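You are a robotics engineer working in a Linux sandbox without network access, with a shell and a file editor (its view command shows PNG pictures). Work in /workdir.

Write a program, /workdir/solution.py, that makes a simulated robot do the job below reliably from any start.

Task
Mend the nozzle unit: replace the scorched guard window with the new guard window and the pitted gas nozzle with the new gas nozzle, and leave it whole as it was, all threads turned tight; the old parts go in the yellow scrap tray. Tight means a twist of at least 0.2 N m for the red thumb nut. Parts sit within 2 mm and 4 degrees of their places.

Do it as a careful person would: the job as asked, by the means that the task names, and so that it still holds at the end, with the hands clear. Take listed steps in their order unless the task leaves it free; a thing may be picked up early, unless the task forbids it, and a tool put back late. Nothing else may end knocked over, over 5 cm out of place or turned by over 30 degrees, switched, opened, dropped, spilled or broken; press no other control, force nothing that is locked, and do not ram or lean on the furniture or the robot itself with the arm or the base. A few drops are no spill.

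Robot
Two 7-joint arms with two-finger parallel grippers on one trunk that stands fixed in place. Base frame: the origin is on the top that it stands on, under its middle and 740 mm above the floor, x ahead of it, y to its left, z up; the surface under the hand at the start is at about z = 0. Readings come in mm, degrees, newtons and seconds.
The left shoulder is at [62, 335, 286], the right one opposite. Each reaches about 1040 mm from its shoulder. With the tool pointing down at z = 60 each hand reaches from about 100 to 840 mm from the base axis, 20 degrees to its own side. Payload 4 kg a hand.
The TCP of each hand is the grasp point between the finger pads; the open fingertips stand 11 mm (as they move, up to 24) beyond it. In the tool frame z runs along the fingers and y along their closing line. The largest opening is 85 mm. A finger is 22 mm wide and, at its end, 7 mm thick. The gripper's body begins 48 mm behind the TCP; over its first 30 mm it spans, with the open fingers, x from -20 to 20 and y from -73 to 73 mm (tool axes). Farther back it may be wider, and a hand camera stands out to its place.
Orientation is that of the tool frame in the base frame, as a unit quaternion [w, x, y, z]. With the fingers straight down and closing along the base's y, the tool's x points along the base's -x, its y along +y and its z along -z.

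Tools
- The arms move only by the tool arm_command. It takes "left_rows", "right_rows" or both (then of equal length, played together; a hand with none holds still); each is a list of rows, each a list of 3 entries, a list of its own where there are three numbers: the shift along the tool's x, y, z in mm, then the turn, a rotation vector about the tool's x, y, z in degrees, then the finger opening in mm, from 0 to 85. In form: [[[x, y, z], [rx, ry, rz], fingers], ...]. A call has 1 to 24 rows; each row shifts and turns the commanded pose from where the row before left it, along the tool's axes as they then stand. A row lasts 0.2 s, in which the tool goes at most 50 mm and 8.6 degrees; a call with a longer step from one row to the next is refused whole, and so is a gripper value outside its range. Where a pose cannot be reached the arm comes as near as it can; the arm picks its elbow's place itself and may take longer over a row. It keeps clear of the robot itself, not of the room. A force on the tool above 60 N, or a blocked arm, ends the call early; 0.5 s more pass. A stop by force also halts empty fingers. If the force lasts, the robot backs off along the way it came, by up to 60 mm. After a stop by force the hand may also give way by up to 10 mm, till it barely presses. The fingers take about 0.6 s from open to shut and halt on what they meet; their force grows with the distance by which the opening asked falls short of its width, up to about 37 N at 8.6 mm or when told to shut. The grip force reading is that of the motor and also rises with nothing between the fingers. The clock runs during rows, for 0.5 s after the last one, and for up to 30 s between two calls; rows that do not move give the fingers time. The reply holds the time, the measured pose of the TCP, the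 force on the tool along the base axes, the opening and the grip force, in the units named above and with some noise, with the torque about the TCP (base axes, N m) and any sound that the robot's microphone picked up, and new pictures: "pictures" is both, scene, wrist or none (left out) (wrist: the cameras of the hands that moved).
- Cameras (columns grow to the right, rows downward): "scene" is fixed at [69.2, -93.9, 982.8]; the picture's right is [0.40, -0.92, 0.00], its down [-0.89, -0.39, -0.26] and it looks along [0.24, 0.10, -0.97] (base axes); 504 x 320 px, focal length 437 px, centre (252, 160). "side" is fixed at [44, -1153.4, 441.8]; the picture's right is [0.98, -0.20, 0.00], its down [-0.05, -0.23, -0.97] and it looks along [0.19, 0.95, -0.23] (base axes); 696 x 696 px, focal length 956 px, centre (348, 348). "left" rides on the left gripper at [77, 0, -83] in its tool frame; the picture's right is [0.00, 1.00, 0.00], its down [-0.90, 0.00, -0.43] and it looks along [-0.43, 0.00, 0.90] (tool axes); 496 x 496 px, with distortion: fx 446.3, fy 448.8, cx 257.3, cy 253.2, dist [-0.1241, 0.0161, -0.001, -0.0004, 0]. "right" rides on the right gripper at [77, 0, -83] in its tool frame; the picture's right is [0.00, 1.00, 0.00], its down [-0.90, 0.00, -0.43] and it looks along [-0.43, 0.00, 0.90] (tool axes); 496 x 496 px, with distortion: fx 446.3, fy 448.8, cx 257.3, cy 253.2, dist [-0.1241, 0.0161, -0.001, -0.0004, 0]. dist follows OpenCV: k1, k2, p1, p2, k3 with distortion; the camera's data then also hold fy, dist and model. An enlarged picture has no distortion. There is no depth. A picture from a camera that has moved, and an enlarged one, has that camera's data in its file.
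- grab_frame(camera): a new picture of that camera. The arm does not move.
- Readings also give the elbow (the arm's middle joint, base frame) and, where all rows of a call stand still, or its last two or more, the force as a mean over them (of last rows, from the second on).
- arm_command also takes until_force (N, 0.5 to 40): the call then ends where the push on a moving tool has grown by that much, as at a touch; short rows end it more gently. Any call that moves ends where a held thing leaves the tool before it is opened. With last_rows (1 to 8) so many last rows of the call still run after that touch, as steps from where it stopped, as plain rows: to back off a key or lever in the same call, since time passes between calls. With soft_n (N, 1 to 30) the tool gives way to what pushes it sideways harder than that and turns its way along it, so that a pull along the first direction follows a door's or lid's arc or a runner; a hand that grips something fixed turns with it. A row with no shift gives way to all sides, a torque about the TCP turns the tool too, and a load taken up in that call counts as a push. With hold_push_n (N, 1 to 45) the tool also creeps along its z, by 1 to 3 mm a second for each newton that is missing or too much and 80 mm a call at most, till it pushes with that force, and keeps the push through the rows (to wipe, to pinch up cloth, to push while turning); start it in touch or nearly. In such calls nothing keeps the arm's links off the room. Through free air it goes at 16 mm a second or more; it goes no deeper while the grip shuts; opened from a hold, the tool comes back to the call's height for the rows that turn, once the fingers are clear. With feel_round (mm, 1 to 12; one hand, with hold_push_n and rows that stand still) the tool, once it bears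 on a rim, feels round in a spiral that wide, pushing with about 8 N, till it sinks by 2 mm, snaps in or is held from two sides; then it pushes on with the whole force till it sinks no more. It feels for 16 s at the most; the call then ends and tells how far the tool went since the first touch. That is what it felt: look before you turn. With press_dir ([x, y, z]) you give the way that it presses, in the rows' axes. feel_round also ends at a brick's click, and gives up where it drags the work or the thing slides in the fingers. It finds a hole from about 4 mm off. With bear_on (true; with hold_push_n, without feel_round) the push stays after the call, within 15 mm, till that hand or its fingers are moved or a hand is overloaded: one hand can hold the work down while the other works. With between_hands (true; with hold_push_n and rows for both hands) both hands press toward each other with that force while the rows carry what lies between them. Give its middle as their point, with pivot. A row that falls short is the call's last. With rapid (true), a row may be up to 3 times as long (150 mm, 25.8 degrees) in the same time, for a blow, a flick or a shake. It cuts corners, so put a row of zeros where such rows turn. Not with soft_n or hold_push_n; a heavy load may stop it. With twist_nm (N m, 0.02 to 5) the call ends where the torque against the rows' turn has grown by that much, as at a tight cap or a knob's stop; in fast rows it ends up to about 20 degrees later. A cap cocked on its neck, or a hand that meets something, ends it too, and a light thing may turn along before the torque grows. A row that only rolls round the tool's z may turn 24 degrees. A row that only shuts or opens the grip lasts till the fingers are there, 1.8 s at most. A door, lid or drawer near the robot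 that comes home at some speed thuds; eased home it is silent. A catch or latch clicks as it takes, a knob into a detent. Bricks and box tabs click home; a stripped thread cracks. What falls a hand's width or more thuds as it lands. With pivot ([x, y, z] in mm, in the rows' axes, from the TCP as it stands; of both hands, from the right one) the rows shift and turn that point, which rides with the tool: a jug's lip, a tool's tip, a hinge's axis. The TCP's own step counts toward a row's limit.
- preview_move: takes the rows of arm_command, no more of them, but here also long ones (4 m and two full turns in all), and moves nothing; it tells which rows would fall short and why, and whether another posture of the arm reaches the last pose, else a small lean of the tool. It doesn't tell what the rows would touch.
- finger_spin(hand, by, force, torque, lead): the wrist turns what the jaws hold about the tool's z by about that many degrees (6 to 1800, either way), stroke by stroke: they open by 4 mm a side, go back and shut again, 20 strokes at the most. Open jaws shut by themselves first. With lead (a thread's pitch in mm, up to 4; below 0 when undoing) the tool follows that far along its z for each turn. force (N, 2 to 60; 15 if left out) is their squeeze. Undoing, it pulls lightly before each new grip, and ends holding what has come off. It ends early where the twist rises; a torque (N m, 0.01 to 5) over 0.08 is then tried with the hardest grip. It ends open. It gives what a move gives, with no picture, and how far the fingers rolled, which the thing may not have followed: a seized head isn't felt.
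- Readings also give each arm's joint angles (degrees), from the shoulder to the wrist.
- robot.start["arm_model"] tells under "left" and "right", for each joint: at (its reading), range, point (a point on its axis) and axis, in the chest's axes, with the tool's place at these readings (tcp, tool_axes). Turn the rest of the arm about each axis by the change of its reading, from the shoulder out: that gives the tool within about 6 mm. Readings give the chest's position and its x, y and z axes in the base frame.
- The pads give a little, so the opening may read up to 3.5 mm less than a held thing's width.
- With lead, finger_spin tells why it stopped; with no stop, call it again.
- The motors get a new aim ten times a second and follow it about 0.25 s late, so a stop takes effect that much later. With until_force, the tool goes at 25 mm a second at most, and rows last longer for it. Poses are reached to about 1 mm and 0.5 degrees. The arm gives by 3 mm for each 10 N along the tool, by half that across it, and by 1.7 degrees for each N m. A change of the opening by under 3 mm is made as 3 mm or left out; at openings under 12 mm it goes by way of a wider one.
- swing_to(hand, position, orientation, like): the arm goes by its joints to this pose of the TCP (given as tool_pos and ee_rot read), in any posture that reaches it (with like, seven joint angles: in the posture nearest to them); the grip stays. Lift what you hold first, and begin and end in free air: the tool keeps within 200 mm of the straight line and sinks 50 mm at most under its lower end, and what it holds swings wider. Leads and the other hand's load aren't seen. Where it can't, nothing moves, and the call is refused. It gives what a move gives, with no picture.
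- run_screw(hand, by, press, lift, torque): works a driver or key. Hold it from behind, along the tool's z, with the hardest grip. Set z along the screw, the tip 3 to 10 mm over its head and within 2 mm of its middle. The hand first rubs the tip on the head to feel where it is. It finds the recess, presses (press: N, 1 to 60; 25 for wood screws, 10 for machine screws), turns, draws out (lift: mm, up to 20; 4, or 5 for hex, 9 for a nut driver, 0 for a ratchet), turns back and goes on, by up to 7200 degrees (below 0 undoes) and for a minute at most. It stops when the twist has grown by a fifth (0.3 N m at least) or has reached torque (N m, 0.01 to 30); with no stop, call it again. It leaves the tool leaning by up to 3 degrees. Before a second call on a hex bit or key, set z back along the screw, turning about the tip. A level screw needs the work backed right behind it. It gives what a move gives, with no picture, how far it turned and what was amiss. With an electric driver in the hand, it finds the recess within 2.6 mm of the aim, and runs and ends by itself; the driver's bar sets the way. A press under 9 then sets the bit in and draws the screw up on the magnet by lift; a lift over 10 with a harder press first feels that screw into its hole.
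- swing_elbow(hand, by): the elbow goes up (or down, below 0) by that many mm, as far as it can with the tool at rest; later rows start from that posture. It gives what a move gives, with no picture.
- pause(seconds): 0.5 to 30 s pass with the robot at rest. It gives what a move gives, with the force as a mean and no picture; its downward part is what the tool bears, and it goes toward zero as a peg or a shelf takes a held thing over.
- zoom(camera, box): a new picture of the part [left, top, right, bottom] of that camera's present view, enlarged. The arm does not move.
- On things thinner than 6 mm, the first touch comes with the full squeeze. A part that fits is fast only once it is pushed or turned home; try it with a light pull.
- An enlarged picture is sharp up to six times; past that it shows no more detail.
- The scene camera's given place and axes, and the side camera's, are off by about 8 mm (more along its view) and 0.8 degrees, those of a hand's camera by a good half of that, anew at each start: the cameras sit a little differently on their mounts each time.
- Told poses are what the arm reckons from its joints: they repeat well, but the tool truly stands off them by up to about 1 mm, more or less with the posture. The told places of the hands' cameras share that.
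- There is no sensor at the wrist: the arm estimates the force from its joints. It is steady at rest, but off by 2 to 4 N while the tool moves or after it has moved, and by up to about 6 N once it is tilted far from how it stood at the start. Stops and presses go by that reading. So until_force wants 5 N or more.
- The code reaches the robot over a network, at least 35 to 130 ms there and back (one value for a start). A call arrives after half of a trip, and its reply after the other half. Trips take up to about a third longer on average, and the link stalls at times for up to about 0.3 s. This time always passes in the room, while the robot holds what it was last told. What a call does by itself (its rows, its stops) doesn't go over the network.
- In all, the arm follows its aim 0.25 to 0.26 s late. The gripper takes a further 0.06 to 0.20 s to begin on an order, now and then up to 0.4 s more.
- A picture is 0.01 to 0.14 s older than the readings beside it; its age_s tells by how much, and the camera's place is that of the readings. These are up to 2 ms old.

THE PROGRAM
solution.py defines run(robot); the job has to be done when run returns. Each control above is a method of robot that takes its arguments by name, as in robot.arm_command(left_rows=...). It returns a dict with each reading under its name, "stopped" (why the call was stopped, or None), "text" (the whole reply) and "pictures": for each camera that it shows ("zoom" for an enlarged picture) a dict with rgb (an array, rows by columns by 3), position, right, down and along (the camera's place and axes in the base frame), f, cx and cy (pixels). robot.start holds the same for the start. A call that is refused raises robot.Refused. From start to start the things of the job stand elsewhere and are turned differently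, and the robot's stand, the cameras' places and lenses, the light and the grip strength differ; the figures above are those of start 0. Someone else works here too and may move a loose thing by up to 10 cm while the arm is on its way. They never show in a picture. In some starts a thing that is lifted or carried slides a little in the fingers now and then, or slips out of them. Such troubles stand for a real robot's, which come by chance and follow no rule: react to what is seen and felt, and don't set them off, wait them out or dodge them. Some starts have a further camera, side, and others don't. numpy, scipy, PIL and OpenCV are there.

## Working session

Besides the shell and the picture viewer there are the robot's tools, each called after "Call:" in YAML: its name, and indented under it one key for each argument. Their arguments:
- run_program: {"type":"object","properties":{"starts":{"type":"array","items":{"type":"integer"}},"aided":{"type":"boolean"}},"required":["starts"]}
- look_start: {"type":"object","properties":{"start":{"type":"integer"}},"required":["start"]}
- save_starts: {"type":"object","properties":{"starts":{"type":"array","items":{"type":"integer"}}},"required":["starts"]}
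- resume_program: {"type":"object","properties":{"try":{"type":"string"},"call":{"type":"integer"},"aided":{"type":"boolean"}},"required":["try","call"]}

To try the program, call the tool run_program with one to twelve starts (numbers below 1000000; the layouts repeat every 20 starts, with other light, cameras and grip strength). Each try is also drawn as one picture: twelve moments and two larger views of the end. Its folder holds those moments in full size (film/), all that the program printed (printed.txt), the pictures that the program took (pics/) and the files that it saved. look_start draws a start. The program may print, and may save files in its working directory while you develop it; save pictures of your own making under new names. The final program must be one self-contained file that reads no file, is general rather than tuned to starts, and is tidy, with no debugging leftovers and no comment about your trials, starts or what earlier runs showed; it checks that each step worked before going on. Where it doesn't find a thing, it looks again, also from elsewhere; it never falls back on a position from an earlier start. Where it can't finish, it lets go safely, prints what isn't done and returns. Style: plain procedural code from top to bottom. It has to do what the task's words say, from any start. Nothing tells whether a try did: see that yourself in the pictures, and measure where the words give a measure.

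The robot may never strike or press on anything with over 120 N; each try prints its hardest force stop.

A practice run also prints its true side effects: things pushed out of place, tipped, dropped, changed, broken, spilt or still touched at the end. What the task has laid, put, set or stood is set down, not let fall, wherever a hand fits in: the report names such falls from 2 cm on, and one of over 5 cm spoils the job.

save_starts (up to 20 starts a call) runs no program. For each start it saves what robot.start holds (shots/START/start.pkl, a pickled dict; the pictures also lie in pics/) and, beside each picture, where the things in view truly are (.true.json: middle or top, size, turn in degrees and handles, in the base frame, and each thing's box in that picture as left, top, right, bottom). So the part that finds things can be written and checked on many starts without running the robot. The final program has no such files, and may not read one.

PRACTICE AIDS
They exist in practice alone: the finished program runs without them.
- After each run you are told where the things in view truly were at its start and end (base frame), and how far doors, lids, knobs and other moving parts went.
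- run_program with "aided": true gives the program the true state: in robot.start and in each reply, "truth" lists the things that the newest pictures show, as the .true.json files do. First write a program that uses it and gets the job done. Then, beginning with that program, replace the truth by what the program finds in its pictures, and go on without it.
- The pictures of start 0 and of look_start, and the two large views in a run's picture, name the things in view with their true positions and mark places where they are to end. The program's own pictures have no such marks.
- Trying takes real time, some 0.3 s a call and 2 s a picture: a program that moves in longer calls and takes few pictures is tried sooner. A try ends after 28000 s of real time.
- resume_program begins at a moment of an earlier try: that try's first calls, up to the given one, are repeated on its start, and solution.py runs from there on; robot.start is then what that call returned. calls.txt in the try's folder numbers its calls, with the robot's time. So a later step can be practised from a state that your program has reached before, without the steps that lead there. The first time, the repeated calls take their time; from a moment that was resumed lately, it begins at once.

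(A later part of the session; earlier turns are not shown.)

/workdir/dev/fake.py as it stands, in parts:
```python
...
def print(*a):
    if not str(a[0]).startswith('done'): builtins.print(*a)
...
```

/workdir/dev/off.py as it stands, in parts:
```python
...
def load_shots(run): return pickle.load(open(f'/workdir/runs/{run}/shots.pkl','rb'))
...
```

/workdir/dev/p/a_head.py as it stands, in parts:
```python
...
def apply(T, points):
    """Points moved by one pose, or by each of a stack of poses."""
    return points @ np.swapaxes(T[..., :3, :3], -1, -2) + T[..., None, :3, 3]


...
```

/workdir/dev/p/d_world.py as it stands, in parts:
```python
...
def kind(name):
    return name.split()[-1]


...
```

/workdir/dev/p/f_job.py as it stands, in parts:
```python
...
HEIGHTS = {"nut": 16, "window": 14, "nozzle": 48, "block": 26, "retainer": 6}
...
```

```bash
cd /workdir; cat dev/p/f_job.py
```

```text
# ---------------------------------------------------------------- picking and placing

# For each kind of part: width between the pads, opening to pass over it, fingertips' height over its foot.
GRIPS = {"nut": (27, 38, 3.3), "window": (42, 56, 5.5), "nozzle": (26, 44, 10.0),
         "block": (54, 68, 6.0), "retainer": (54, 68, 1.2)}
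HEIGHTS = {"nut": 16, "window": 14, "nozzle": 48, "block": 26, "retainer": 6}
# The height of a part's foot at which it is free of the unit.
FREE_AT = {"nut": STUD_TOP, "window": 66, "nozzle": 92, "block": STUD_TOP, "retainer": 134}


def grasp(name, lean):
    """The tool's pose in a part's frame, for a grip that leans about the closing line."""
    width, _, tips = GRIPS[kind(name)]
    sine = np.sin(np.radians(lean))
    aside = np.clip(9 * sine, -5, 5)
    return (pose(z=tips + abs(11 * sine) - aside * sine, pitch=lean, roll=180)
            @ pose(x=aside, z=-fingertip(width)))


def hand_points(name):
    width, opening, _ = GRIPS[kind(name)]
    return np.vstack([hull_points(hand_shape(opening)), hull_points(hand_shape(width)[:2])])


def spins(name, step):
    return np.array([pose(yaw=yaw) for yaw in range(0, 360, step if kind(name) in ROUND else 180)])


def stroke_poses(hand, nut, grip):
    """The tool round a nut, at every 20 degrees of a stroke, from its anticlockwise end."""
    x, y = nut[:2, 3] - arms[hand]["shoulder"][:2]
    middle = np.degrees(np.arctan2(y, x)) - yaw_of(grip)
    return np.array([pose(*nut[:3, 3], yaw=middle + turn) for turn in range(140, -141, -20)]) @ grip


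def aside_goals(name):
    """Poses on bare table with room round the part, and their costs."""
    bare = now["bare table"] & (height_map(name) == 0)
    room = CELL * cv2.distanceTransform(bare.astype(np.uint8), cv2.DIST_L2, 5)
    x, y = where("stand")[:2, 3]
    spots = [(x + dx, y + dy) for dx in range(-300, 301, 25) for dy in range(-300, 301, 25)]
    goals = np.array([pose(*at, yaw=yaw) for at in spots if pixels(room, cells(np.array(at))) > 35
                      for yaw in ([0] if kind(name) in ROUND else range(0, 180, 30))]).reshape(-1, 4, 4)
    gaps = pixels(room, cells(apply(goals, outline(SHAPES[kind(name)][0], 0, 15)))).min(axis=1)
    costs = 2.5 * np.maximum(55 - gaps, 0) + 0.3 * np.linalg.norm(goals[:, :2, 3] - (x, y), axis=1)
    costs += 0.4 * np.maximum(160 - goals[:, 0, 3], 0)
    best = [k for k in np.argsort(costs) if gaps[k] > 15][:120:1 if kind(name) not in ROUND else 3]
    return goals[best], costs[best]


def goals_for(name, destination):
    """The poses in which the part may end, and their costs."""
    if destination == "unit":
        turns = spins(name, 10) if kind(name) in ROUND else pose()[None]
        return where("stand") @ SEATS[name] @ turns, np.zeros(len(turns))
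    if destination == "tray":
        spots = [(x, y) for x in (-32, -16, 0, 16, 32) for y in (-18, 0, 18)]
        goals = places["tray"] @ np.array([pose(x, y, TRAY_FLOOR) for x, y in spots])
        costs = np.array([32.0 - abs(x) + abs(y) / 2 for x, y in spots])
    else:
        goals, costs = aside_goals(name)
    turns = spins(name, 20)
    return (goals[:, None] @ turns).reshape(-1, 4, 4), np.repeat(costs, len(turns))


def placing_costs(hand, name, in_hand, goals, destination, maps):
    """The cost of bringing a part, held as in_hand, to each of the goals."""
    points = hand_points(name)
    if destination != "unit":
        points = np.vstack([points, apply(in_hand @ pose(z=2), hull_points(SHAPES[kind(name)]))])
    elif kind(name) == "nut":
        tools = stroke_poses(hand, goals[0], inv(in_hand))
        upright = angle_between(in_hand[:3, 2], (0, 0, -1)) < 4
        cost = pose_costs(hand, tools, points, margin_maps(name, *seated)).mean() if upright else np.inf
        return np.full(len(goals), cost)
    return pose_costs(hand, goals @ inv(in_hand), points, maps)


def plan_grips(name, destination):
    """Ways to grip the part from which it can be taken to the destination: (hand, grasp), best first."""
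    maps, (goals, goal_costs) = margin_maps(name), goals_for(name, destination)
    plans = []
    for lean in (0, 15, -15, 30, -30):
        for hand in arms:
            grasps = spins(name, 10) @ grasp(name, lean)
            tools = where(name) @ grasps
            costs = pose_costs(hand, tools, hand_points(name), maps) + 3 * abs(lean)
            costs += 0.05 * np.abs(wrap(yaw_of(tools) - yaw_of(tool_pose()))) if hand == now["hand"] else 45
            onward = None
            for k in np.argsort(costs)[:18:3] if kind(name) in ROUND else (0, 1):
                if np.isfinite(costs[k]) and (onward is None or kind(name) not in ROUND):
                    onward = np.min(goal_costs + placing_costs(hand, name, inv(grasps[k]), goals, destination, maps),
                                    initial=np.inf)
                if np.isfinite(costs[k]) and np.isfinite(onward):
                    plans.append((costs[k] + onward, hand, grasps[k]))
        if plans and min(plan[0] for plan in plans) < 45 + goal_costs.min():
            break
    return [plan[1:] for plan in sorted(plans, key=lambda plan: plan[0])]


def still_there(shot, name, span):
    """Looks at the part the hand is making for; False if it has gone or moved by more than span."""
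    before = where(name)
    if name in seated:
        remeasure_unit(shot)
        return True
    T, _ = measure_standing(shot, name, before, span if name == "tray" else min(span, 4))
    if T is not None:
        places[name] = T
    elif not spot_anywhere(shot, name, before[:2, 3], 160):
        rise(50)
        find(name)
        return False
    turned = kind(name) not in ROUND and abs(wrap(yaw_of(places[name]) - yaw_of(before))) > 2 * span
    return distance(places[name], before) < span and not turned


def approach(name, hand, grip):
    """Brings the open fingers round the part, looking on the way. False if that did not work."""
    use(hand)
    set_fingers(GRIPS[kind(name)][1])
    over = HEIGHTS[kind(name)] - GRIPS[kind(name)][2] + 8
    if not travel(pose(z=max(over + 35, 65)) @ where(name) @ grip, then=where(name) @ grip):
        return False
    if not still_there(look(), name, 6):
        return False
    move(pose(z=over) @ where(name) @ grip, 20)
    if not still_there(look(), name, 3):
        return False
    arrived = move(where(name) @ grip, 5, until_force=9)
    if (arrived or distance(tool_pose(), where(name) @ grip) < 1.5) and still_there(look(), name, 2.5):
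        return True
    rise(over)
    return False


def take(name, grip):
    """Notes the part between the shut fingers as held."""
    in_hand = inv(tool_pose()) @ where(name)
    now["in hand"] = pose(in_hand[0, 3] - inv(grip)[0, 3], 0, in_hand[2, 3] - inv(grip)[2, 3]) @ inv(grip)
    places.pop(name, None)
    if name in seated:
        seated.remove(name)
    now["held"] = name


def let_go():
    """Opens the fingers and notes where the part was left."""
    name = now["held"]
    places[name] = where(name)
    now["held"] = None
    set_fingers(GRIPS[kind(name)][1])


def holding():
    """Whether the part is still between the fingers; if it has slipped out, it is searched for."""
    name = now["held"]
    if reading("opening") > GRIPS[kind(name)][0] - 6:
        return True
    print(f"the {name} slipped out of the fingers")
    let_go()
    places[name] = pose(*places[name][:2, 3], yaw=yaw_of(places[name]))
    find(name)
    return False


def measure_held(shot):
    """Updates how the part sits between the fingers."""
    name, tool = now["held"], shot["tool"]
    frame = tool @ pose(*now["in hand"][:3, 3]) @ pose(z=-GRIPS[kind(name)][2] - 3)
    T, _ = measure(shot, name, tool @ now["in hand"], frame, (4, 0, 7, 0, 0, 0), (2, 0.4, 3, 0.2, 1, 0.2))
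    if T is not None:
        now["in hand"] = inv(tool) @ T
    return T is not None


def pick(name, destination, attempt):
    """Grips and lifts the part. False if it is not in the hand afterwards."""
    plans = plan_grips(name, destination) or plan_grips(name, "aside")
    if not plans:
        raise RuntimeError(f"neither hand has room to grip the {name}")
    hand, grip = plans[attempt // 2 % len(plans)]
    if not approach(name, hand, grip):
        return False
    set_fingers(0)
    if abs(reading("opening") - GRIPS[kind(name)][0] + 1) > 3.5:
        set_fingers(GRIPS[kind(name)][1])
        rise(HEIGHTS[kind(name)] + 10)
        return False
    lift = FREE_AT[kind(name)] + 8 - where(name)[2, 3] if name in seated else 15
    take(name, grip)
    rise(lift, 10)
    return holding()


def hover(name, destination):
    """Carries the held part to above the best goal. Returns that goal, or None."""
    goals, costs = goals_for(name, destination)
    costs = costs + placing_costs(now["hand"], name, now["in hand"], goals, destination, margin_maps())
    costs += 0.05 * np.abs(wrap(yaw_of(goals @ inv(now["in hand"])) - yaw_of(tool_pose())))
    if destination == "unit" and kind(name) == "nut":
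        goals, costs = stroke_poses(now["hand"], goals[0], inv(now["in hand"]))[:1] @ now["in hand"], costs[:1]
    height = dict(unit=FREE_AT[kind(name)] + 12, tray=100, aside=25)[destination]
    for k in np.argsort(costs)[:12:4]:
        tool = goals[k] @ inv(now["in hand"])
        if np.isfinite(costs[k]) and travel(pose(z=height - goals[k][2, 3]) @ tool, then=tool):
            return goals[k]
        if reading("opening") < GRIPS[kind(name)][0] - 6:
            break
    return None


def foot_height():
    return where(now["held"])[2, 3]


def lower_onto(goal):
    """Lowers the held part until it bears on something. True if that is at the goal."""
    move(pose(z=min(10, foot_height() - goal[2, 3])) @ goal @ inv(now["in hand"]), 5, until_force=9)
    if foot_height() < goal[2, 3] + 12:
        move(pose(z=-5) @ goal @ inv(now["in hand"]), 3, until_force=6)
    return foot_height() < goal[2, 3] + 2.5


def set_down(name, destination):
    """Stands the held part in the tray or aside on the table. True if it was let go there."""
    goal = hover(name, destination)
    if not holding() or goal is None:
        return False
    shot = look()
    measure_held(shot)
    if destination == "tray" and not still_there(shot, "tray", 9):
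        return set_down(name, destination)
    landed = lower_onto(goal)
    if not holding():
        return False
    if not landed:
        now["bare table"] &= np.hypot(*(np.indices(MAP_SIZE).T - cells(goal[:3, 3])[::-1]).T) > 20
        rise(40)
        return False
    let_go()
    places[name] = pose(*places[name][:2, 3], goal[2, 3], yaw_of(places[name]))
    rise(HEIGHTS[kind(name)] + 45)
    still_there(look(), name, 4)
    return True


def line_up(name):
    """Carries the held part over its seat and lines it up there by sight. Returns the goal, or None."""
    goal = hover(name, "unit")
    if not holding() or goal is None:
        return None
    goal = inv(where("stand")) @ goal
    shot = look()
    if not measure_held(shot):
        return None
    remeasure_unit(shot)
    goal = where("stand") @ goal
    move(pose(z=FREE_AT[kind(name)] + 4 - goal[2, 3]) @ goal @ inv(now["in hand"]), 4, until_force=9)
    return goal


def insert(name):
    """Seats the held part in the unit, feeling for the way where it catches. True if it was let go there."""
    goal = line_up(name)
    if goal is None:
        return False
    for _ in range(3):
        rise(goal[2, 3] - 4 - foot_height(), 4, until_force=10)
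        if foot_height() < goal[2, 3] + 1.5 or reading("opening") < GRIPS[kind(name)][0] - 6:
            break
        play([tool_pose()] * 2, hold_push_n=10, feel_round=3)
    if not holding():
        return False
    if foot_height() > goal[2, 3] + 2:
        rise(FREE_AT[kind(name)] + 10 - foot_height(), 8)
        return False
    let_go()
    rise(max(HEIGHTS[kind(name)] + 25, 60))
    shot = look()
    if back_in_seat(shot, name):
        remeasure_unit(shot)
    return True


# ---------------------------------------------------------------- the thumb nuts

PITCH, STROKE = 1.25, 280.0


def roll(by, advance, **options):
    """Rolls the tool clockwise about its own axis and advances it along that."""
    count = int(np.ceil(abs(by) / 23.5))
    return play([tool_pose() @ pose(z=advance * k / count, yaw=by * k / count) for k in range(1, count + 1)], **options)


def on_thread():
    """Whether the gripped nut holds against a light pull."""
    height = tool_pose()[2, 3]
    rise(3.5)
    fast = tool_pose()[2, 3] - height < 1.4
    rise(-3.5)
    return fast


def regrip(by, height):
    """Opens the fingers, rolls back round the nut to the given height and shuts them again."""
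    set_fingers(36)
    roll(by, tool_pose()[2, 3] - height)
    if abs(tool_pose()[2, 3] - height) > 1.5:
        rise(height - tool_pose()[2, 3])
    set_fingers(0)


def unscrew(name):
    """Turns the nut off its stud and keeps it in the hand."""
    grip, maps = grasp(name, 0), margin_maps(*seated)
    costs = {hand: pose_costs(hand, stroke_poses(hand, where(name), grip), hand_points(name), maps).mean()
             + 30 * (hand != now["hand"]) for hand in arms}
    for hand in sorted(costs, key=costs.get):
        start = inv(where(name)) @ stroke_poses(hand, where(name), grip)[-1]
        if np.isfinite(costs[hand]) and approach(name, hand, start):
            break
    else:
        raise RuntimeError(f"neither hand gets round the {name}")
    height, lead = (where(name) @ grip)[2, 3], PITCH * STROKE / 360
    set_fingers(0)
    for strokes in range(1, 16):
        roll(-STROKE, -lead)
        if strokes >= 4 and not on_thread():
            break
        regrip(STROKE, height + min(strokes * lead, 7.5))
    else:
        set_fingers(GRIPS["nut"][1])
        raise RuntimeError(f"the {name} does not come off")
    seated.remove(name)
    now.update({"held": name, "in hand": inv(grip)})
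    rise(14, 7)


def screw_on(name):
    """Starts the held nut on its stud and turns it down tight. True if it was let go there."""
    goal = line_up(name)
    if goal is None:
        return False
    rise(-10, 2, until_force=6)
    roll(STROKE, 0, hold_push_n=5)
    if not holding():
        return False
    if not on_thread():
        rise(14, 7)
        return False
    left = foot_height() - goal[2, 3]
    let_go()
    height, lead = (goal @ grasp(name, 0))[2, 3], PITCH * STROKE / 360
    for _ in range(7):
        regrip(-STROKE, height + max(left, 0))
        roll(STROKE, np.clip(left, 0, lead))
        left -= lead
    for _ in range(4):
        set_fingers(GRIPS["nut"][1])
        roll(-STROKE / 2, tool_pose()[2, 3] - height - 1) if _ == 0 else rise(height + 1 - tool_pose()[2, 3])
        now["reply"] = now["robot"].finger_spin(hand=now["hand"], by=300, force=30, torque=0.3, lead=PITCH)
        if "twist" in (now["reply"]["stopped"] or ""):
            break
    else:
        print(f"the {name} is not felt to be tight")
    rise(50)
    if not back_in_seat(look(), name):
        raise RuntimeError(f"the {name} is tight but not down on the retainer")
    return True


# ---------------------------------------------------------------- the job

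def arrived(name, destination):
    if name == now["held"] or name in seated:
        return name in seated and destination == "unit"
    T = places[name]
    if destination == "tray":
        return in_tray(T)
    return destination == "aside" and T[2, 3] < 10 and T[2, 2] > 0.99


def bring(name, destination):
    """Takes the part to the unit, the tray or aside, and goes on until it is seen to be there."""
    misses = 0
    for attempt in range(14):
        if arrived(name, destination):
            return
        if name != now["held"]:
            if kind(name) == "nut" and name in seated:
                unscrew(name)
            elif not pick(name, destination, attempt):
                continue
        if misses == 2:
            misses = 0
            set_down(name, "aside")
        elif destination != "unit":
            misses += not set_down(name, destination)
        else:
            misses += not (screw_on(name) if kind(name) == "nut" else insert(name))
        misses *= name == now["held"]
    if not arrived(name, destination):
        raise RuntimeError(f"the {name} could not be put where it belongs")


STEPS = [("first nut", "aside"), ("second nut", "aside"), ("retainer", "aside"), ("old nozzle", "tray"),
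         ("block", "aside"), ("old window", "tray"), ("new window", "unit"), ("block", "unit"),
         ("new nozzle", "unit"), ("retainer", "unit"), ("first nut", "unit"), ("second nut", "unit")]


def run(robot):
    now.update({"robot": robot, "reply": robot.start, "hand": "right", "held": None,
                "floor": 275, "scene shift": pose()})
    for hand in ("left", "right"):
        base = np.add(robot.start["arm_model"][hand]["point"][0], robot.start["chest position"])
        arms[hand] = dict(shoulder=np.r_[base[:2], robot.start["chest position"][2]], opening=85)
    to_do = list(STEPS)
    try:
        survey()
        while to_do:
            bring(*to_do[0])
            print("done: %s to %s" % to_do.pop(0))
    except (RuntimeError, robot.Refused) as trouble:
        print(f"stopped: {trouble}")
        print("not done: " + ", ".join("%s to %s" % step for step in to_do))
        if now["held"]:
            set_down(now["held"], "aside")
    park()
```

```bash
cd /workdir; cat dev/dbg.py dev/build.py dev/lg.sh dev/ev.py dev/off.py dev/fake.py
```

```text
# ================= debug wrapper (development only)
import time as _time, traceback as _tb, pickle as _pk, builtins as _bi
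np.set_printoptions(precision=1, suppress=True, linewidth=250)
_LOG = open("log.txt", "w"); _D = [0]; _N = [0]; _TR = {}; _SHOTS = []
_NAMES = {"new window": "new guard window", "old window": "scorched guard window", "new nozzle": "new gas nozzle", "old nozzle": "pitted gas nozzle",
          "block": "cross jet block", "retainer": "nozzle retainer", "first nut": "red thumb nut", "second nut": "red thumb nut", "tray": "yellow scrap tray"}
def _log(*a):
    _LOG.write("%3d %6.1f " % (_N[0], now.get("reply", {}).get("t", 0)) + "  " * _D[0] + " ".join(map(str, a)) + "\n"); _LOG.flush()
def _s(x):
    if isinstance(x, np.ndarray) and x.shape == (4, 4):
        e = Rotation.from_matrix(x[:3, :3]).as_euler("ZYX", degrees=True)
        return "<%.1f %.1f %.1f|%.1f %.1f %.1f>" % (*x[:3, 3], *e)
    if isinstance(x, dict): return "shot"
    if isinstance(x, (tuple, list)): return "(" + ",".join(_s(y) for y in x[:6]) + (",..%d" % len(x) if len(x) > 6 else "") + ")"
    if isinstance(x, (float, np.floating)): return "%.2f" % x
    return str(x)
def _truth(name, T):
    c = [t for t in _TR.get(_NAMES.get(name), []) if "centre" in t]
    if not c or T is None: return ""
    h = dict(HEIGHTS, tray=30)[kind(name)]; mid = apply(T, np.array([[0, 0, h / 2]]))[0]
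    t = min(c, key=lambda t: np.linalg.norm(mid - t["centre"]))
    return "ERR %s yaw %.1f tilt %s" % (mid - t["centre"], 0 if kind(name) in ROUND else wrap(2 * (yaw_of(T) - t["yaw"])) / 2, t.get("tilt"))
def _trace(fname, enter=True, extra=None):
    f = globals()[fname]
    def g(*a, **k):
        if enter: _log(fname, *map(_s, a))
        _D[0] += 1; t0 = _time.process_time()
        try: r = f(*a, **k)
        finally: _D[0] -= 1
        _log("->" if enter else fname + " " + " ".join(_s(x) for x in a[:2]) + " ->", fname if enter else "", _s(r), extra(a, r) if extra else "", "" if enter else "cpu %.1f" % (_time.process_time() - t0))
        return r
    globals()[fname] = g
for _f in "bring pick approach unscrew screw_on insert line_up set_down find park survey look_over lower_onto hover".split():
    if _f in globals(): _trace(_f)
_trace("measure", False, lambda a, r: _truth(a[1], r[0]) + " raw %.2f" % _FIT[0])
_trace("spot", False, lambda a, r: _s(places.get(a[1])) + _truth(a[1], places.get(a[1])))
_trace("calibrate", True, lambda a, r: _s(inv(arms[a[0]]["told mount"]) @ arms[a[0]].get("mount", np.eye(4))) + _s(arms[a[0]]["unit"]))
_trace("remeasure_unit", False, lambda a, r: _s(where("stand")) + " raw %.2f" % _FIT[0])
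_trace("measure_held", False, lambda a, r: _s(inv(now["in hand"])))
_trace("take", False, lambda a, r: _s(inv(now["in hand"])))
for _f in "spot_unit plan_grips still_there on_thread back_in_seat travel".split():
    if _f in globals(): _trace(_f, False)
_FIT = [0]; _fe = fit_edges
def fit_edges(*a, **k):
    r = _fe(*a, **k); _FIT[0] = r[1]; return r
_look = look
def look(*a, **k):
    shot = _look(*a, **k)
    _SHOTS.append(dict(n=_N[0], hand=now["hand"], T=shot["T"], tool=shot["tool"], opening=reading("opening"), held=now["held"], in_hand=now.get("in hand"),
                       places=dict(places), seated=list(seated), unit=arms[now["hand"]].get("unit"), truth=dict(_TR),
                       pic=dict(now["reply"]["pictures"][now["hand"]], rgb=cv2.imencode(".png", now["reply"]["pictures"][now["hand"]]["rgb"])[1])))
    return shot
def print(*a):
    _log("PRINT", *a)
    if not str(a[0]).startswith("done"): _bi.print("[%d]" % _N[0], *a)
class _Robot:
    def __init__(s, r): s.r = r; s.start = r.start; s.Refused = r.Refused; s.note(r.start)
    def note(s, r):
        new = {}
        for t in r.get("truth") or []: new.setdefault(t["name"], []).append(t)
        _TR.update(new)
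    def __getattr__(s, name):
        def call(**k):
            _N[0] += 1
            r = getattr(s.r, name)(**k); s.note(r); h = now["hand"]
            if name == "preview_move":
                if "every row is in reach" not in r["text"]: _log("* preview", r["text"][:400])
            elif h + "_tool_pos" in r:
                now["reply"] = r; rows = k.get(h + "_rows", [])
                _log("*", h[0].upper(), name[:9], len(rows), {a: b for a, b in k.items() if "rows" not in a and a not in ("hand", "position", "orientation")} or "", _s(tool_pose()),
                     "o %.1f" % r[h + "_opening"], "F", np.array(r[h + "_force"]), "Tz %.2f" % r[h + "_wrist_torque"][2], "j7 %.0f" % r[h + "_joint angles"][6], "el %.0f,%.0f,%.0f" % tuple(r[h + "_elbow"]),
                     "STOP " + str(r["stopped"]) if r["stopped"] else "", " / ".join(l for l in r["text"].split("\n") if any(w in l.lower() for w in ("sound", "heard", "short", "thud", "crack", "felt", "rolled")))[:300])
            else: _log("*", name)
            return r
        return call
_run = run
def run(robot):
    try: _run(_Robot(robot))
    except Exception:
        _log(_tb.format_exc()); _bi.print(_tb.format_exc()[-700:])
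    _bi.print("t=%.0f calls=%d cpu=%.0f" % (now["reply"]["t"], _N[0], _time.process_time()))
    _pk.dump(_SHOTS, open("shots.pkl", "wb"))
import sys,glob
s=''.join(open(f).read() for f in sorted(glob.glob('/workdir/dev/p/*.py')))
if len(sys.argv)>1: s+=''.join(open('/workdir/dev/'+f).read() for f in sys.argv[1:])
open('/workdir/solution.py','w').write(s); print(len(s.split('\n')),'lines')
#!/bin/bash
# usage: lg.sh run from to  -- compact log
awk -v a=$2 -v b=$3 '$1>=a && $1<=b' runs/$1/log.txt | grep -v -E "travel <.*True|still_there.*True|remeasure_unit|-> (park|bring|hover|lower_onto True|approach True|pick True|set_down True)|pictures| park$|swing_elb|plan_grips|PRINT done" | sed -E 's/arm_comma //; s/ +/ /g; s/cpu [0-9.]+//; s/\x27//g; s/STOP stopped in row ([0-9]+) \((left|right) hand\): the force on the tool changed by as much.*/TOUCH\1/; s/ (-?179\.[0-9]|-?180\.0)>/>/g; s/until_force/uf/; s/^ ?([0-9]+) [0-9.]+/\1/' | cut -c1-${4:-170}
import sys,re,glob,numpy as np
for d in sorted(glob.glob(f'/workdir/runs/{sys.argv[1]}_start*'),key=lambda d:int(d.split('start')[1])):
    L=open(d+'/log.txt').read().split('\n'); ev=[]; el=[]; name=''; spins=[]
    for l in L:
        w=l.split()
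        if len(w)<3: continue
        if w[2]=='bring': name=''.join(x[:3] for x in w[3:5])
        m=re.search(r'el (-?\d+),(-?\d+),(-?\d+)',l)
        if m: el.append(int(m[3]))
        t=None
        if re.search(r'-> (approach|insert|set_down|screw_on|calibrate|lower_onto|lift_off) False',l): t=w[3][:5]+'F'
        if 'feel_round' in l: t='feel'
        if '* preview' in l: t='short'
        if w[2]=='find': t='find'
        if 'swing_to' in l: t='swing'
        if 'PRINT' in l and 'done' not in l: t='"'+' '.join(w[3:9])+'"'
        if 'measure_held' in l and 'False' in l: t='heldF'
        if 'back_in_seat' in l and 'False' in l: t='seatF'
        if 'STOP' in l and not re.search('changed by as much|twist at the wrist|felt|feel',l): t='STOP:'+l.split('STOP')[1].split(':',1)[-1][:40]
        if 'heard' in l: t=(t or '')+'+'+l.split('heard:')[1][:8]
        if 'finger_sp' in l:
            m=re.search(r'rolled: (-?[\d.]+)',l); spins.append((m[1][:-2] if m else '?')+('T' if 'twist at' in l else '-'))
        if t: ev.append(f'{w[0]}:{name}:{t}')
    print(d.split('_')[-1],'el',min(el),'spin',','.join(spins),'|',' '.join(ev)[:int(sys.argv[2]) if len(sys.argv)>2 else 420])
import sys,pickle,json,glob,time
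exec(''.join(open(f).read() for f in sorted(glob.glob('/workdir/dev/p/*.py'))))
from PIL import Image
np.set_printoptions(precision=2,suppress=True,linewidth=200)
def load_pic(path):
    d=json.load(open(path[:-4]+'.json')); d['rgb']=np.array(Image.open(path).convert('RGB')); return d
def load_shots(run): return pickle.load(open(f'/workdir/runs/{run}/shots.pkl','rb'))
def restore(s):
    p=dict(s['pic']); p['rgb']=cv2.imdecode(p['rgb'],-1); shot=make_shot(p,s['T']); shot.update(rgb=p['rgb'],tool=s['tool'],fingers=[(hand_shape(max(s['opening'],0))[:6],s['tool'])])
    places.clear(); places.update(s['places']); seated[:]=s['seated']; now.update({'hand':s['hand'],'held':s['held'],'in hand':s['in_hand']}); arms[s['hand']]=dict(unit=s['unit'])
    T=s['tool']; now['reply']={s['hand']+'_tool_pos':T[:3,3],s['hand']+'_ee_rot':np.roll(Rotation.from_matrix(T[:3,:3]).as_quat(),1),s['hand']+'_opening':s['opening']}
    return shot
def draw(shot,pts=None,s=1,col=(0,255,0),im=None):
    if im is None: im=cv2.resize(shot['rgb'],None,fx=s,fy=s,interpolation=cv2.INTER_CUBIC)
    if pts is not None:
        for u,v in project(shot,pts): cv2.circle(im,(int(round((u+.5)*s-.5)),int(round((v+.5)*s-.5))),int(s>1.5),col,-1)
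    return im
def save(ims,cols,out='/workdir/dev/a.png'):
    ims=list(ims)
    while len(ims)%cols: ims.append(ims[0]*0)
    Image.fromarray(np.vstack([np.hstack(ims[i:i+cols]) for i in range(0,len(ims),cols)])).save(out)
def S(x):
    if x is None: return 'None'
    e=Rotation.from_matrix(x[:3,:3]).as_euler('ZYX',degrees=True); return "<%.1f %.1f %.1f|%.1f %.1f %.1f>"%(*x[:3,3],*e)
import sys,pickle,json,glob,time
exec(''.join(open(f).read() for f in sorted(glob.glob('/workdir/dev/p/*.py'))))
np.set_printoptions(precision=0,suppress=True,linewidth=200)
class R:
    class Refused(Exception): pass
    def __init__(s,st):
        s.start=st; s.r=dict(st,stopped=None); s.t=0; s.calls=0; s.pics=0; s.T={}
        for h in('left','right'):
            q=st[h+'_ee_rot']; T=pose(*st[h+'_tool_pos']); T[:3,:3]=Rotation.from_quat([*q[1:],q[0]]).as_matrix(); s.T[h]=T
    def preview_move(s,**k): return dict(text='every row is in reach')
    def finger_spin(s,**k): return dict(s.r,stopped="twist")
    def swing_elbow(s,**k): return s.r
    def arm_command(s,left_rows=None,right_rows=None,until_force=None,**k):
        h='left' if left_rows else 'right'; rows=left_rows or right_rows; s.calls+=1; s.t+=0.7; stop=None
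        assert len(rows)<=24
        for p,r,o in rows:
            assert np.linalg.norm(p)<=50 and (np.linalg.norm(r)<=8.6 or (r[0]==0==r[1] and abs(r[2])<=24)),(p,r)
            D=pose(*p); D[:3,:3]=Rotation.from_rotvec(r,degrees=True).as_matrix(); s.T[h]=s.T[h]@D; s.t+=0.2
            d,b,ro=posture(h,s.T[h][None])
            if not(250<d[0]<730 and b[0]<116 and abs(ro[0])<172): print('     !! reach',h,s.T[h][:3,3],d,b,ro)
        T=s.T[h]; j=list(s.r[h+'_joint angles']); j[6]=posture(h,T[None])[2][0]*(1 if h=='right' else -1)
        s.r=dict(s.r); s.r.update({h+'_tool_pos':T[:3,3].copy(),h+'_ee_rot':np.roll(Rotation.from_matrix(T[:3,:3]).as_quat(),1),h+'_joint angles':j,h+'_opening':max(o,W[0]),h+'_wrist_torque':[0,0,.3]})
        return s.r
W=[26]
def look(): now['robot'].pics+=1; return dict(tool=tool_pose())
def still_there(sh,n,s): return True
def measure_held(s): return True
def remeasure_unit(s): pass
def back_in_seat(s,n): del places[n]; seated.append(n); return True
def on_thread():
    C[0]+=1; return now['held'] is not None or C[0]%4!=0
C=[0]
_ap=approach
def approach(name,hand,grip):
    W[0]=GRIPS[kind(name)][0]-1; C[0]=0; r=_ap(name,hand,grip); T=tool_pose(); e=Rotation.from_matrix(T[:3,:3]).as_euler('ZYX',degrees=True)
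    OUT.append(f"{name[:5]}{name[-3:]} {hand[0].upper()} {e[0]:.0f}/{e[1]:.0f}"); return r
_lg=let_go
def let_go():
    n=now['held']; T=tool_pose(); _lg()
    OUT[-1]+=f">{places[n][0,3]:.0f},{places[n][1,3]:.0f} {yaw_of(T):.0f}"
def calibrate(hand,g):
    use(hand); views,costs=views_of(hand,[*g[:2,3],70],225); rolls=posture(hand,views)[2]
    for roll in sorted((-115, 0, 115), key=lambda roll: roll * (1 if hand == "left" else -1)):
        k=np.argmin(np.abs(rolls-roll)+1e3*np.isinf(costs)); travel(views[k])
        if abs(rolls[k]-roll)>15: print('   calib roll',hand,roll,rolls[k])
    return True
def look_at_scene():
    park(); p=now['robot'].start['pictures']['scene']; return make_shot(p,camera_pose(p))
def spot_unit(*a): t=TR['nozzle retainer']; return pose(*t['centre'][:2],yaw=t['yaw'])
_spot=spot
def spot(shot,name,*a):
    if name=='tray' and name in places: return True
    t=TR.get({'leaflet':'nozzle unit leaflet','tray':'yellow scrap tray','new window':'new guard window','new nozzle':'new gas nozzle'}[name])
    if t is None: return _spot(shot,name,*a)
    places[name]=pose(*t['centre'][:2],yaw=t['yaw'])@(pose(0,-29.5,132.5,roll=63) if name=='leaflet' else pose()); return True
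import builtins
def print(*a):
    if not str(a[0]).startswith('done'): builtins.print(*a)
for i in map(int,sys.argv[1:]):
    st=pickle.load(open(f'/workdir/shots/{i}/start.pkl','rb')); TR={}; OUT=[]
    for f in sorted(glob.glob(f'/workdir/shots/{i}/pics/*.true.json')):
        for t in json.load(open(f))['things']:
            if 'centre' in t: TR[t['name']]=t
    now.clear(); arms.clear(); places.clear(); seated.clear(); r=R(st); t0=time.time(); run(r)
    print(i,f't={r.t:.0f} calls={r.calls} pics={r.pics} cpu={time.time()-t0:.0f}',' | '.join(OUT))
```

```bash
cd /workdir; python3 dev/ev.py 010 330; for s in 8 12; do echo == $s; n=$(grep -n "bring old nozzle" runs/010_start$s/log.txt | head -1 | awk -F'[: ]+' '{print $2}'); echo $n; dev/lg.sh 010_start$s $n $((n+26)) 190; done
```

```text
start4 el 436 spin  | 167:oldnoz:heldF 168:oldnoz:lowerF 169:oldnoz:set_dF 172:oldnoz:heldF 173:oldnoz:lowerF 174:oldnoz:set_dF 177:oldnoz:heldF 178:oldnoz:lowerF 179:oldnoz:set_dF 182:oldnoz:heldF 183:oldnoz:lowerF 184:oldnoz:set_dF 187:oldnoz:heldF 188:oldnoz:lowerF 189:oldnoz:set_dF 192:oldnoz:heldF 193:oldnoz:lowerF 194:oldnoz:set_dF 197:oldnoz:h
start5 el 557 spin  | 12::short 13::short 16::calibF 17::short 18::short 21::calibF 21::"stopped: the left hand's camera gives"
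start6 el 412 spin  | 218:newwin:find 223:newwin:approF 229:newwin:find 234:newwin:approF 240:newwin:find 245:newwin:approF 251:newwin:find 256:newwin:approF 262:newwin:find 267:newwin:approF 273:newwin:find 278:newwin:approF 284:newwin:find 289:newwin:approF 295:newwin:find 300:newwin:approF 306:newwin:find 311:newwin:approF 317:newwin:find 322:neww
start7 el 438 spin  | 222:newwin:find 225:newwin:seatF 230:newwin:approF 235:newwin:find 239:newwin:approF 244:newwin:find 248:newwin:approF 253:newwin:find 257:newwin:approF 262:newwin:find 266:newwin:approF 271:newwin:find 275:newwin:approF 280:newwin:find 284:newwin:approF 289:newwin:find 293:newwin:approF 298:newwin:find 302:newwin:approF 307:new
start8 el 416 spin 1T,2T | 168:oldnoz:heldF 169:oldnoz:lowerF 170:oldnoz:set_dF 173:oldnoz:heldF 174:oldnoz:lowerF 175:oldnoz:set_dF 178:oldnoz:heldF 179:oldnoz:lowerF 180:oldnoz:set_dF 183:oldnoz:heldF 184:oldnoz:lowerF 185:oldnoz:set_dF 188:oldnoz:heldF 189:oldnoz:lowerF 190:oldnoz:set_dF 195:oldnoz:lowerF 196:oldnoz:set_dF 201:oldnoz:lowerF 202:oldnoz:
start9 el 451 spin  | 223:newwin:find 228:newwin:approF 228:newwin:"stopped: neither hand has room to"
start10 el 450 spin 22T,211T | 242:blouni:feel
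start11 el 447 spin 300-,22T,12T | 
start12 el 435 spin 2T,1T | 173:oldnoz:heldF 174:oldnoz:lowerF 175:oldnoz:set_dF 178:oldnoz:heldF 179:oldnoz:lowerF 180:oldnoz:set_dF 185:oldnoz:lowerF 186:oldnoz:set_dF 191:oldnoz:lowerF 192:oldnoz:set_dF 197:oldnoz:lowerF 198:oldnoz:set_dF 203:oldnoz:lowerF 204:oldnoz:set_dF
start13 el 454 spin 1T,1T | 
start14 el 438 spin 232T,2T | 
start16 el 468 spin  | 172:oldnoz:STOP: the held thing left the tool; the comma+ thud 173:oldnoz:"the old nozzle slipped out of" 174:oldnoz:find 177:oldnoz:seatF 177:oldnoz:set_dF 186:oldnoz:find 189:oldnoz:seatF 193:oldnoz:approF 200:oldnoz:find 203:oldnoz:seatF 203:oldnoz:approF 209:oldnoz:approF 214:oldnoz:find 217:oldnoz:seatF 217:oldnoz:approF 22
== 8
155
155 measure shot retainer -> (<260.1 205.2 -0.0|-120.0 -0.0 -0.0>,1.95) ERR [ 0.1 0.2 -0. ] yaw -0.0 tilt 0 raw 0.96 
155 bring old nozzle tray
155 pick old nozzle tray 0
155 approach old nozzle right <-0.0 -0.0 33.8|150.0 0.0>
156 * R 1 <260.5 204.9 72.1|59.7 0.7> o 44.5 F [ 0.3 2. -0.7] Tz 0.09 j7 -36 el 297,-72,520 
158 * R 9 <335.4 -19.5 200.7|60.7 0.0> o 44.5 F [0.4 2.4 1.3] Tz 0.04 j7 -16 el 275,-297,646 
160 * R 2 <335.1 -19.6 166.2|60.7 0.1> o 44.5 F [0.5 1.4 0.6] Tz 0.06 j7 -18 el 289,-286,636 
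162 * R 10 {uf: 9} <335.1 -19.3 119.9|60.7 0.1> o 44.5 F [1.1 2.1 1.1] Tz 0.15 j7 -22 el 308,-267,620 
164 * R 1 <335.3 -19.3 120.2|60.5 0.1> o 25.5 F [1. 2.3 1. ] Tz 0.19 j7 -22 el 308,-268,620 
164 take old nozzle <-0.0 -0.0 33.8|150.0 0.0> -> None <-0.3 0.2 34.2|150.0 0.0> 
165 * R 2 <335.2 -19.6 134.9|60.5 -0.1> o 25.8 F [ 0.7 1.1 -0.8] Tz 0.16 j7 -21 el 303,-275,625 
165 set_down old nozzle tray
165 hover old nozzle tray
167 * R 17 <384.0 -357.6 133.7|98.0 0.1> o 24.1 F [ 0.1 2.4 -0.6] Tz 0.15 j7 55 el 201,-537,624 
168 measure shot old nozzle -> (None,0) raw 0.38 
168 measure_held shot -> False <-0.3 0.2 34.2|150.0 0.0> 
168 measure shot tray -> (<379.9 -331.6 0.0|-71.6 0.0 -0.0>,1.81) ERR [-0.1 -0.6 0. ] yaw 0.4 tilt 0 raw 0.85 
168 lower_onto <384.6 -357.2 4.0|-51.9 0.0 0.0>
169 * R 18 {uf: 9} <384.0 -356.5 53.1|98.0 0.1> o 24.1 F [0.9 1.5 2.8] Tz 0.17 j7 42 el 264,-539,589 TOUCH18
169 -> lower_onto False 
170 * R 2 <384.1 -356.7 93.5|98.0 0.1> o 24.1 F [ 0.7 1.3 -2.3] Tz -0.01 j7 49 el 230,-538,610 
170 -> set_down False 
170 set_down old nozzle tray
170 hover old nozzle tray
172 * R 4 <390.1 -361.7 133.4|98.5 -0.0> o 24.1 F [-0.7 2.1 -0.8] Tz 0.07 j7 56 el 203,-539,622 
173 measure shot old nozzle -> (None,0) raw 0.41 
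173 measure_held shot -> False <-0.3 0.2 34.2|150.0 0.0> 
173 measure shot tray -> (<379.8 -331.8 0.0|-71.7 0.0 -0.0>,1.87) ERR [-0.2 -0.8 0. ] yaw 0.3 tilt 0 raw 0.89 
173 lower_onto <390.0 -362.0 4.0|-51.6 0.0 0.0>
174 * R 18 {uf: 9} <390.3 -361.3 53.1|98.6 -0.0> o 24.1 F [0.8 1.9 1.7] Tz 0.09 j7 44 el 264,-542,586 TOUCH18
174 -> lower_onto False 
175 * R 2 <389.7 -361.5 92.8|98.6 -0.0> o 24.1 F [ 0.6 1.5 -0.7] Tz 0.00 j7 51 el 232,-541,607 
175 -> set_down False 
175 set_down old nozzle aside
175 hover old nozzle aside
177 * R 19 <211.5 -44.2 59.1|89.8 -0.2> o 24.1 F [0. 1.6 0. ] Tz 0.14 j7 -23 el 288,-217,621 
178 measure shot old nozzle -> (None,0) raw 0.37 
178 measure_held shot -> False <-0.3 0.2 34.2|150.0 0.0> 
178 lower_onto <210.1 -44.7 0.0|-60.0 0.0 0.0>
179 * R 4 {uf: 9} <211.1 -43.5 49.1|89.8 -0.2> o 24.1 F [0.2 0.9 3. ] Tz 0.07 j7 -25 el 290,-207,616 TOUCH4
179 -> lower_onto False 
180 * R 2 <210.7 -43.6 89.7|89.8 -0.2> o 24.1 F [ 0.7 1.2 -1.5] Tz -0.04 j7 -17 el 277,-241,635 
180 -> set_down False 
180 set_down old nozzle tray
180 hover old nozzle tray
== 12
155
155 measure shot retainer -> (<185.1 106.5 -0.0|-120.4 -0.0 0.0>,1.96) ERR [ 0.1 0.5 -0. ] yaw -0.4 tilt 0 raw 0.96 
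155 bring old nozzle tray
155 pick old nozzle tray 0
155 approach old nozzle left <-0.0 0.0 33.8|40.0 0.0>
157 * R 24 <361.2 -544.0 313.3|13.7 -0.3> o 68.8 F [ 0.5 -0.8 1.1] Tz -0.02 j7 40 el 82,-416,697 
158 * R 8 <165.0 -652.6 381.0|-2.2 0.2> o 68.8 F [ 0. -1.1 0.4] Tz 0.13 j7 68 el 51,-361,705 
160 * L 1 <165.2 652.7 380.2|2.2 -0.0> o 44.5 F [ 0.4 -1.1 0.5] Tz 0.07 j7 72 el 76,351,706 
162 * L 24 <363.3 9.9 215.4|-47.6 0.3> o 44.5 F [-1. -1.4 1.1] Tz 0.02 j7 -3 el 192,227,672 
163 * L 2 <334.6 -19.9 201.0|-49.9 -0.4> o 44.5 F [-0.2 -2.3 0.9] Tz -0.03 j7 -7 el 189,211,669 
165 * L 2 <334.6 -19.5 165.3|-49.9 0.1> o 44.5 F [ 0. -1.2 0.3] Tz -0.08 j7 -6 el 200,195,659 
167 * L 10 {uf: 9} <335.8 -20.2 119.6|-50.4 0.3> o 44.5 F [ 0. -1.3 1.3] Tz 0.02 j7 -6 el 218,175,644 
169 * L 1 <336.0 -20.2 120.0|-50.4 0.1> o 25.6 F [-0.5 -0.9 1.2] Tz -0.13 j7 -7 el 216,174,644 
169 take old nozzle <-0.0 0.0 33.8|40.0 0.0> -> None <0.5 0.4 34.0|40.0 0.0> 
170 * L 2 <335.1 -20.5 134.9|-50.4 0.1> o 24.1 F [ 0.3 -1. 0.7] Tz -0.02 j7 -7 el 210,181,650 
170 set_down old nozzle tray
170 hover old nozzle tray
172 * L 11 <216.3 -215.3 134.3|-60.7 -0.3> o 24.1 F [ 0.3 -1.1 -0.3] Tz -0.01 j7 -19 el 174,62,589 
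173 measure shot old nozzle -> (None,0) raw 0.40 
173 measure_held shot -> False <0.5 0.4 34.0|40.0 0.0> 
173 measure shot tray -> (<236.9 -242.7 -0.0|-60.7 -0.0 -0.0>,1.92) ERR [-0.1 0.3 -0. ] yaw 0.3 tilt 0 raw 0.93 
173 lower_onto <215.0 -213.5 4.0|-101.0 -0.0 -0.0>
174 * L 18 {uf: 9} <215.7 -213.2 52.9|-61.2 0.4> o 24.1 F [-0.5 -2. 0.4] Tz -0.06 j7 -19 el 185,32,555 TOUCH18
174 -> lower_onto False 
175 * L 2 <215.5 -212.3 92.6|-61.2 0.4> o 24.1 F [-0.6 -1.7 -1.2] Tz -0.09 j7 -19 el 180,47,573 
175 -> set_down False 
175 set_down old nozzle tray
175 hover old nozzle tray
177 * L 4 <220.8 -216.1 133.9|-60.8 -0.2> o 24.1 F [ 0. -3. -0.7] Tz 0.02 j7 -19 el 174,60,587 
178 measure shot old nozzle -> (None,0) raw 0.39 
178 measure_held shot -> False <0.5 0.4 34.0|40.0 0.0> 
178 measure shot tray -> (<236.9 -242.8 -0.0|-60.7 -0.0 -0.0>,1.90) ERR [-0.1 0.2 -0. ] yaw 0.3 tilt 0 raw 0.93 
178 lower_onto <221.3 -214.8 4.0|-100.7 -0.0 -0.0>
179 * L 18 {uf: 9} <221.4 -216.5 53.0|-60.8 -0.1> o 24.1 F [-0.3 -1.8 2.6] Tz 0.01 j7 -20 el 186,31,554 TOUCH18
179 -> lower_onto False 
180 * L 2 <221.6 -216.3 93.8|-60.8 -0.3> o 24.1 F [ 1.5 -1.7 -1.2] Tz -0.03 j7 -19 el 182,47,572 
180 -> set_down False 
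180 set_down old nozzle aside
180 hover old nozzle aside
```

```bash
cd /workdir; cat > dev/t8.py <<'E'
exec(open('/workdir/dev/off.py').read())
N={"new window": "new guard window", "old window": "scorched guard window", "new nozzle": "new gas nozzle", "old nozzle": "pitted gas nozzle","block": "cross jet block", "retainer": "nozzle retainer", "first nut": "red thumb nut", "second nut": "red thumb nut"}
for d in sorted(glob.glob('/workdir/runs/'+sys.argv[1]+'_start*')):
    run=d.split('/')[-1]; out=[]; last=None
    for s in load_shots(run):
        n=s['held']
        if not n: continue
        T=s['tool']@s['in_hand']; mid=apply(T,np.array([[0,0,HEIGHTS[kind(n)]/2]]))[0]
        c=[t for t in s['truth'].get(N[n],[]) if 'centre' in t]
        t=min(c,key=lambda t:np.linalg.norm(mid-t['centre'])); e=(np.array(t['centre'])-mid)@s['tool'][:3,:3]
        if np.linalg.norm(e)>2.5 and (last is None or last[0]!=n or np.linalg.norm(e-last[1])>1): out.append(f"{s['n']}:{n} {np.round(e,1)} tilt {t.get('tilt')} o {s['opening']:.1f}"); last=(n,e)
    print(run,' | '.join(out)[:400])
E
python3 dev/t8.py 009; python3 dev/t8.py 010; dev/lg.sh 010_start16 164 177 200; dev/lg.sh 010_start12 199 215 150; cat runs/010_start8/printed.txt | head
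```

```text
009_start0 
009_start1 
009_start2 
009_start3 
010_start10 
010_start11 304:first nut [ 0.3 -0.3  2.7] tilt 0 o 27.2
010_start12 173:old nozzle [-0.4 -0.3 14.8] tilt 1 o 24.1 | 189:old nozzle [-3.9 -0.7  9.4] tilt 0 o 24.1 | 195:old nozzle [-3.5 -0.5  7.3] tilt 0 o 24.1 | 201:old nozzle [-3.5  0.1  5.9] tilt 1 o 24.1 | 207:old nozzle [-1.6  0.1  3. ] tilt 0 o 24.1
010_start13 
010_start14 
010_start16 
010_start4 167:old nozzle [ 2.4  0.1 10.7] tilt 6 o 25.2 | 228:old nozzle [ 2.9 -0.  13.5] tilt 2 o 23.5
010_start5 
010_start6 
010_start7 
010_start8 132:second nut [1.6 0.2 2.1] tilt 3 o 27.2 | 168:old nozzle [-0.3 -0.3 14.5] tilt 0 o 24.1 | 199:old nozzle [-3.6 -0.   9.6] tilt 0 o 24.1 | 205:old nozzle [-3.2 -0.1  7.1] tilt 0 o 24.1 | 211:old nozzle [-2.1 -0.4  5.9] tilt 0 o 24.1 | 217:old nozzle [-1.6 -0.3  2. ] tilt 0 o 24.1
010_start9 
165 * L 2 <234.4 -111.8 166.0|-90.0 -15.1> o 45.0 F [ 1.5 -0.6 0.8] Tz 0.08 j7 30 el 151,190,672 
167 * L 10 {uf: 9} <234.9 -111.1 120.5|-90.0 -15.1> o 44.3 F [1.7 0.1 1.1] Tz 0.10 j7 31 el 169,164,657 
169 * L 1 <235.2 -111.0 120.7|-90.0 -14.6> o 26.0 F [ 0.5 -0.5 2.2] Tz 0.13 j7 31 el 168,163,657 
169 take old nozzle <8.4 -0.0 34.6|180.0 -15.0> -> None <9.5 -0.0 34.6|180.0 -15.0> 
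170 * L 2 <234.8 -111.6 135.7|-90.1 -14.7> o 23.2 F [2.2 1.4 0.7] Tz -0.01 j7 30 el 162,171,662 
170 set_down old nozzle tray
170 hover old nozzle tray
172 * L 13 <233.1 -217.8 150.8|-83.6 -14.6> o 0.0 F [ 0. -0.4 1.9] Tz -0.10 j7 15 el 150,106,631 STOP stopped in row 6 (left hand): the held thing left the tool; the commanded pose is now the measured
173 * L 1 <233.2 -218.1 181.0|-83.6 -14.8> o 0.0 F [ 1.2 -0.2 1.1] Tz 0.13 j7 15 el 146,119,640 
173 travel <202.9 -373.5 134.6|-74.9 -15.0> -> False 
173 PRINT the old nozzle slipped out of the fingers
174 * L 1 <233.2 -218.2 181.2|-83.6 -14.8> o 44.3 F [ 1.4 -0.4 1.3] Tz 0.19 j7 15 el 146,120,640 
174 find old nozzle
174 look_over (234.14,-227.46,0) 240
176 * L 5 <234.2 -279.3 239.4|-90.2 0.0> o 44.3 F [1.8 0.6 1. ] Tz -0.17 j7 16 el 156,25,560 
177 -> look_over shot 
177 back_in_seat shot old nozzle -> False 
177 measure shot old nozzle -> (None,0) raw 0.43 
177 measure shot old nozzle -> (<199.7 -247.2 -0.0|0.0 0.0 0.0>,1.32) ERR [ 4.7 -2.2 11. ] yaw 0.0 tilt 102 raw 0.50 
177 measure shot old nozzle -> (None,0) raw 0.40 
177 measure shot old nozzle -> (None,0) raw 0.39 
177 spot shot old nozzle -> True <199.7 -247.2 -0.0|0.0 0.0 0.0>ERR [ 4.7 -2.2 11. ] yaw 0.0 tilt 102 
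177 -> find None 
177 -> set_down False 
177 pick old nozzle tray 1
177 approach old nozzle right <12.1 -10.1 31.6|-40.0 30.0>
200 * L 8 <158.5 -92.5 68.3|-60.1 -0.1> o 24.1 F [-0.1 0.1 -0.1] Tz 0.01 j7 -27 el 156,102,626 
201 measure shot old nozzle -> (<158.8 -93.3 22.5|-100.1 0.8 -0.8>,1.85) ERR [ 1. -1.7 2.5] yaw 0.0 tilt 1 raw 0.87 
201 measure_held shot -> True <-1.1 -0.8 46.2|40.0 -1.2> 
201 lower_onto <159.9 -95.1 0.0|-100.0 0.0 0.0>
202 * L 3 {uf: 9} <159.0 -94.5 55.5|-59.7 -1.0> o 24.1 F [ 0. -2.1 0.2] Tz 0.10 j7 -28 el 153,93,621 
203 * L 5 {uf: 6} <158.5 -94.2 49.1|-59.7 -1.5> o 24.1 F [-0.4 -2.4 2.1] Tz 0.06 j7 -29 el 152,89,618 TOUCH5
203 -> lower_onto False 
204 * L 2 <159.0 -93.8 89.2|-59.7 -1.5> o 24.1 F [-0.4 -0.5 -0.5] Tz -0.06 j7 -28 el 148,117,638 
204 -> set_down False 
204 set_down old nozzle tray
204 hover old nozzle tray
206 * L 7 <220.4 -214.2 146.3|-60.7 -1.4> o 24.1 F [ 0.1 -2.7 -0.7] Tz 0.04 j7 -20 el 176,70,596 
207 measure shot old nozzle -> (<220.4 -214.3 98.4|-100.7 0.4 -0.0>,1.94) ERR [ 0.3 -0.5 1.4] yaw 0.0 tilt 0 raw 0.95 
207 measure_held shot -> True <-0.4 -0.2 47.8|40.0 -1.6> 
207 measure shot tray -> (<236.5 -242.6 0.0|-60.7 0.0 -0.0>,1.96) ERR [-0.5 0.4 0. ] yaw 0.3 tilt 0 raw 0.96 
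207 lower_onto <221.1 -214.7 4.0|-100.7 -0.0 -0.0>
208 * L 17 {uf: 9} <220.8 -214.3 61.2|-60.7 -1.4> o 24.1 F [ 1.1 -2.3 -1.1] Tz 0.08 j7 -21 el 186,39,562 
209 * L 5 {uf: 6} <220.5 -214.6 53.1|-60.7 -1.4> o 24.1 F [ 1.6 -1.7 0.3] Tz 0.01 j7 -21 el 189,37,559 TOUCH5
210 * L 1 <220.5 -214.6 53.1|-60.7 -1.4> o 43.9 F [ 1.5 -1.6 0.2] Tz 0.02 j7 -21 el 189,37,559 
211 * L 4 <219.9 -213.5 145.7|-60.7 -1.4> o 43.9 F [-0.8 -1.4 -0.1] Tz 0.08 j7 -20 el 178,72,597 
212 measure shot old nozzle -> (<220.1 -214.3 4.0|-100.7 0.0 -0.0>,1.88) ERR [ 0.1 -0.3 0. ] yaw 0.0 tilt 0 raw 0.95 
212 bring block aside
212 pick block aside 0
212 approach block left <0.0 0.0 26.2|0.0 0.0>
213 * L 1 <219.8 -213.6 145.8|-60.7 -1.4> o 68.0 F [-0.8 -1.6 0.1] Tz 0.08 j7 -20 el 178,72,597 
215 * L 8 <335.4 -20.6 157.7|-90.2 -0.2> o 68.0 F [-0.9 -1.6 0.7] Tz -0.09 j7 26 el 230,212,652 
[344] the retainer slipped out of the fingers
t=850 calls=473 cpu=30
```

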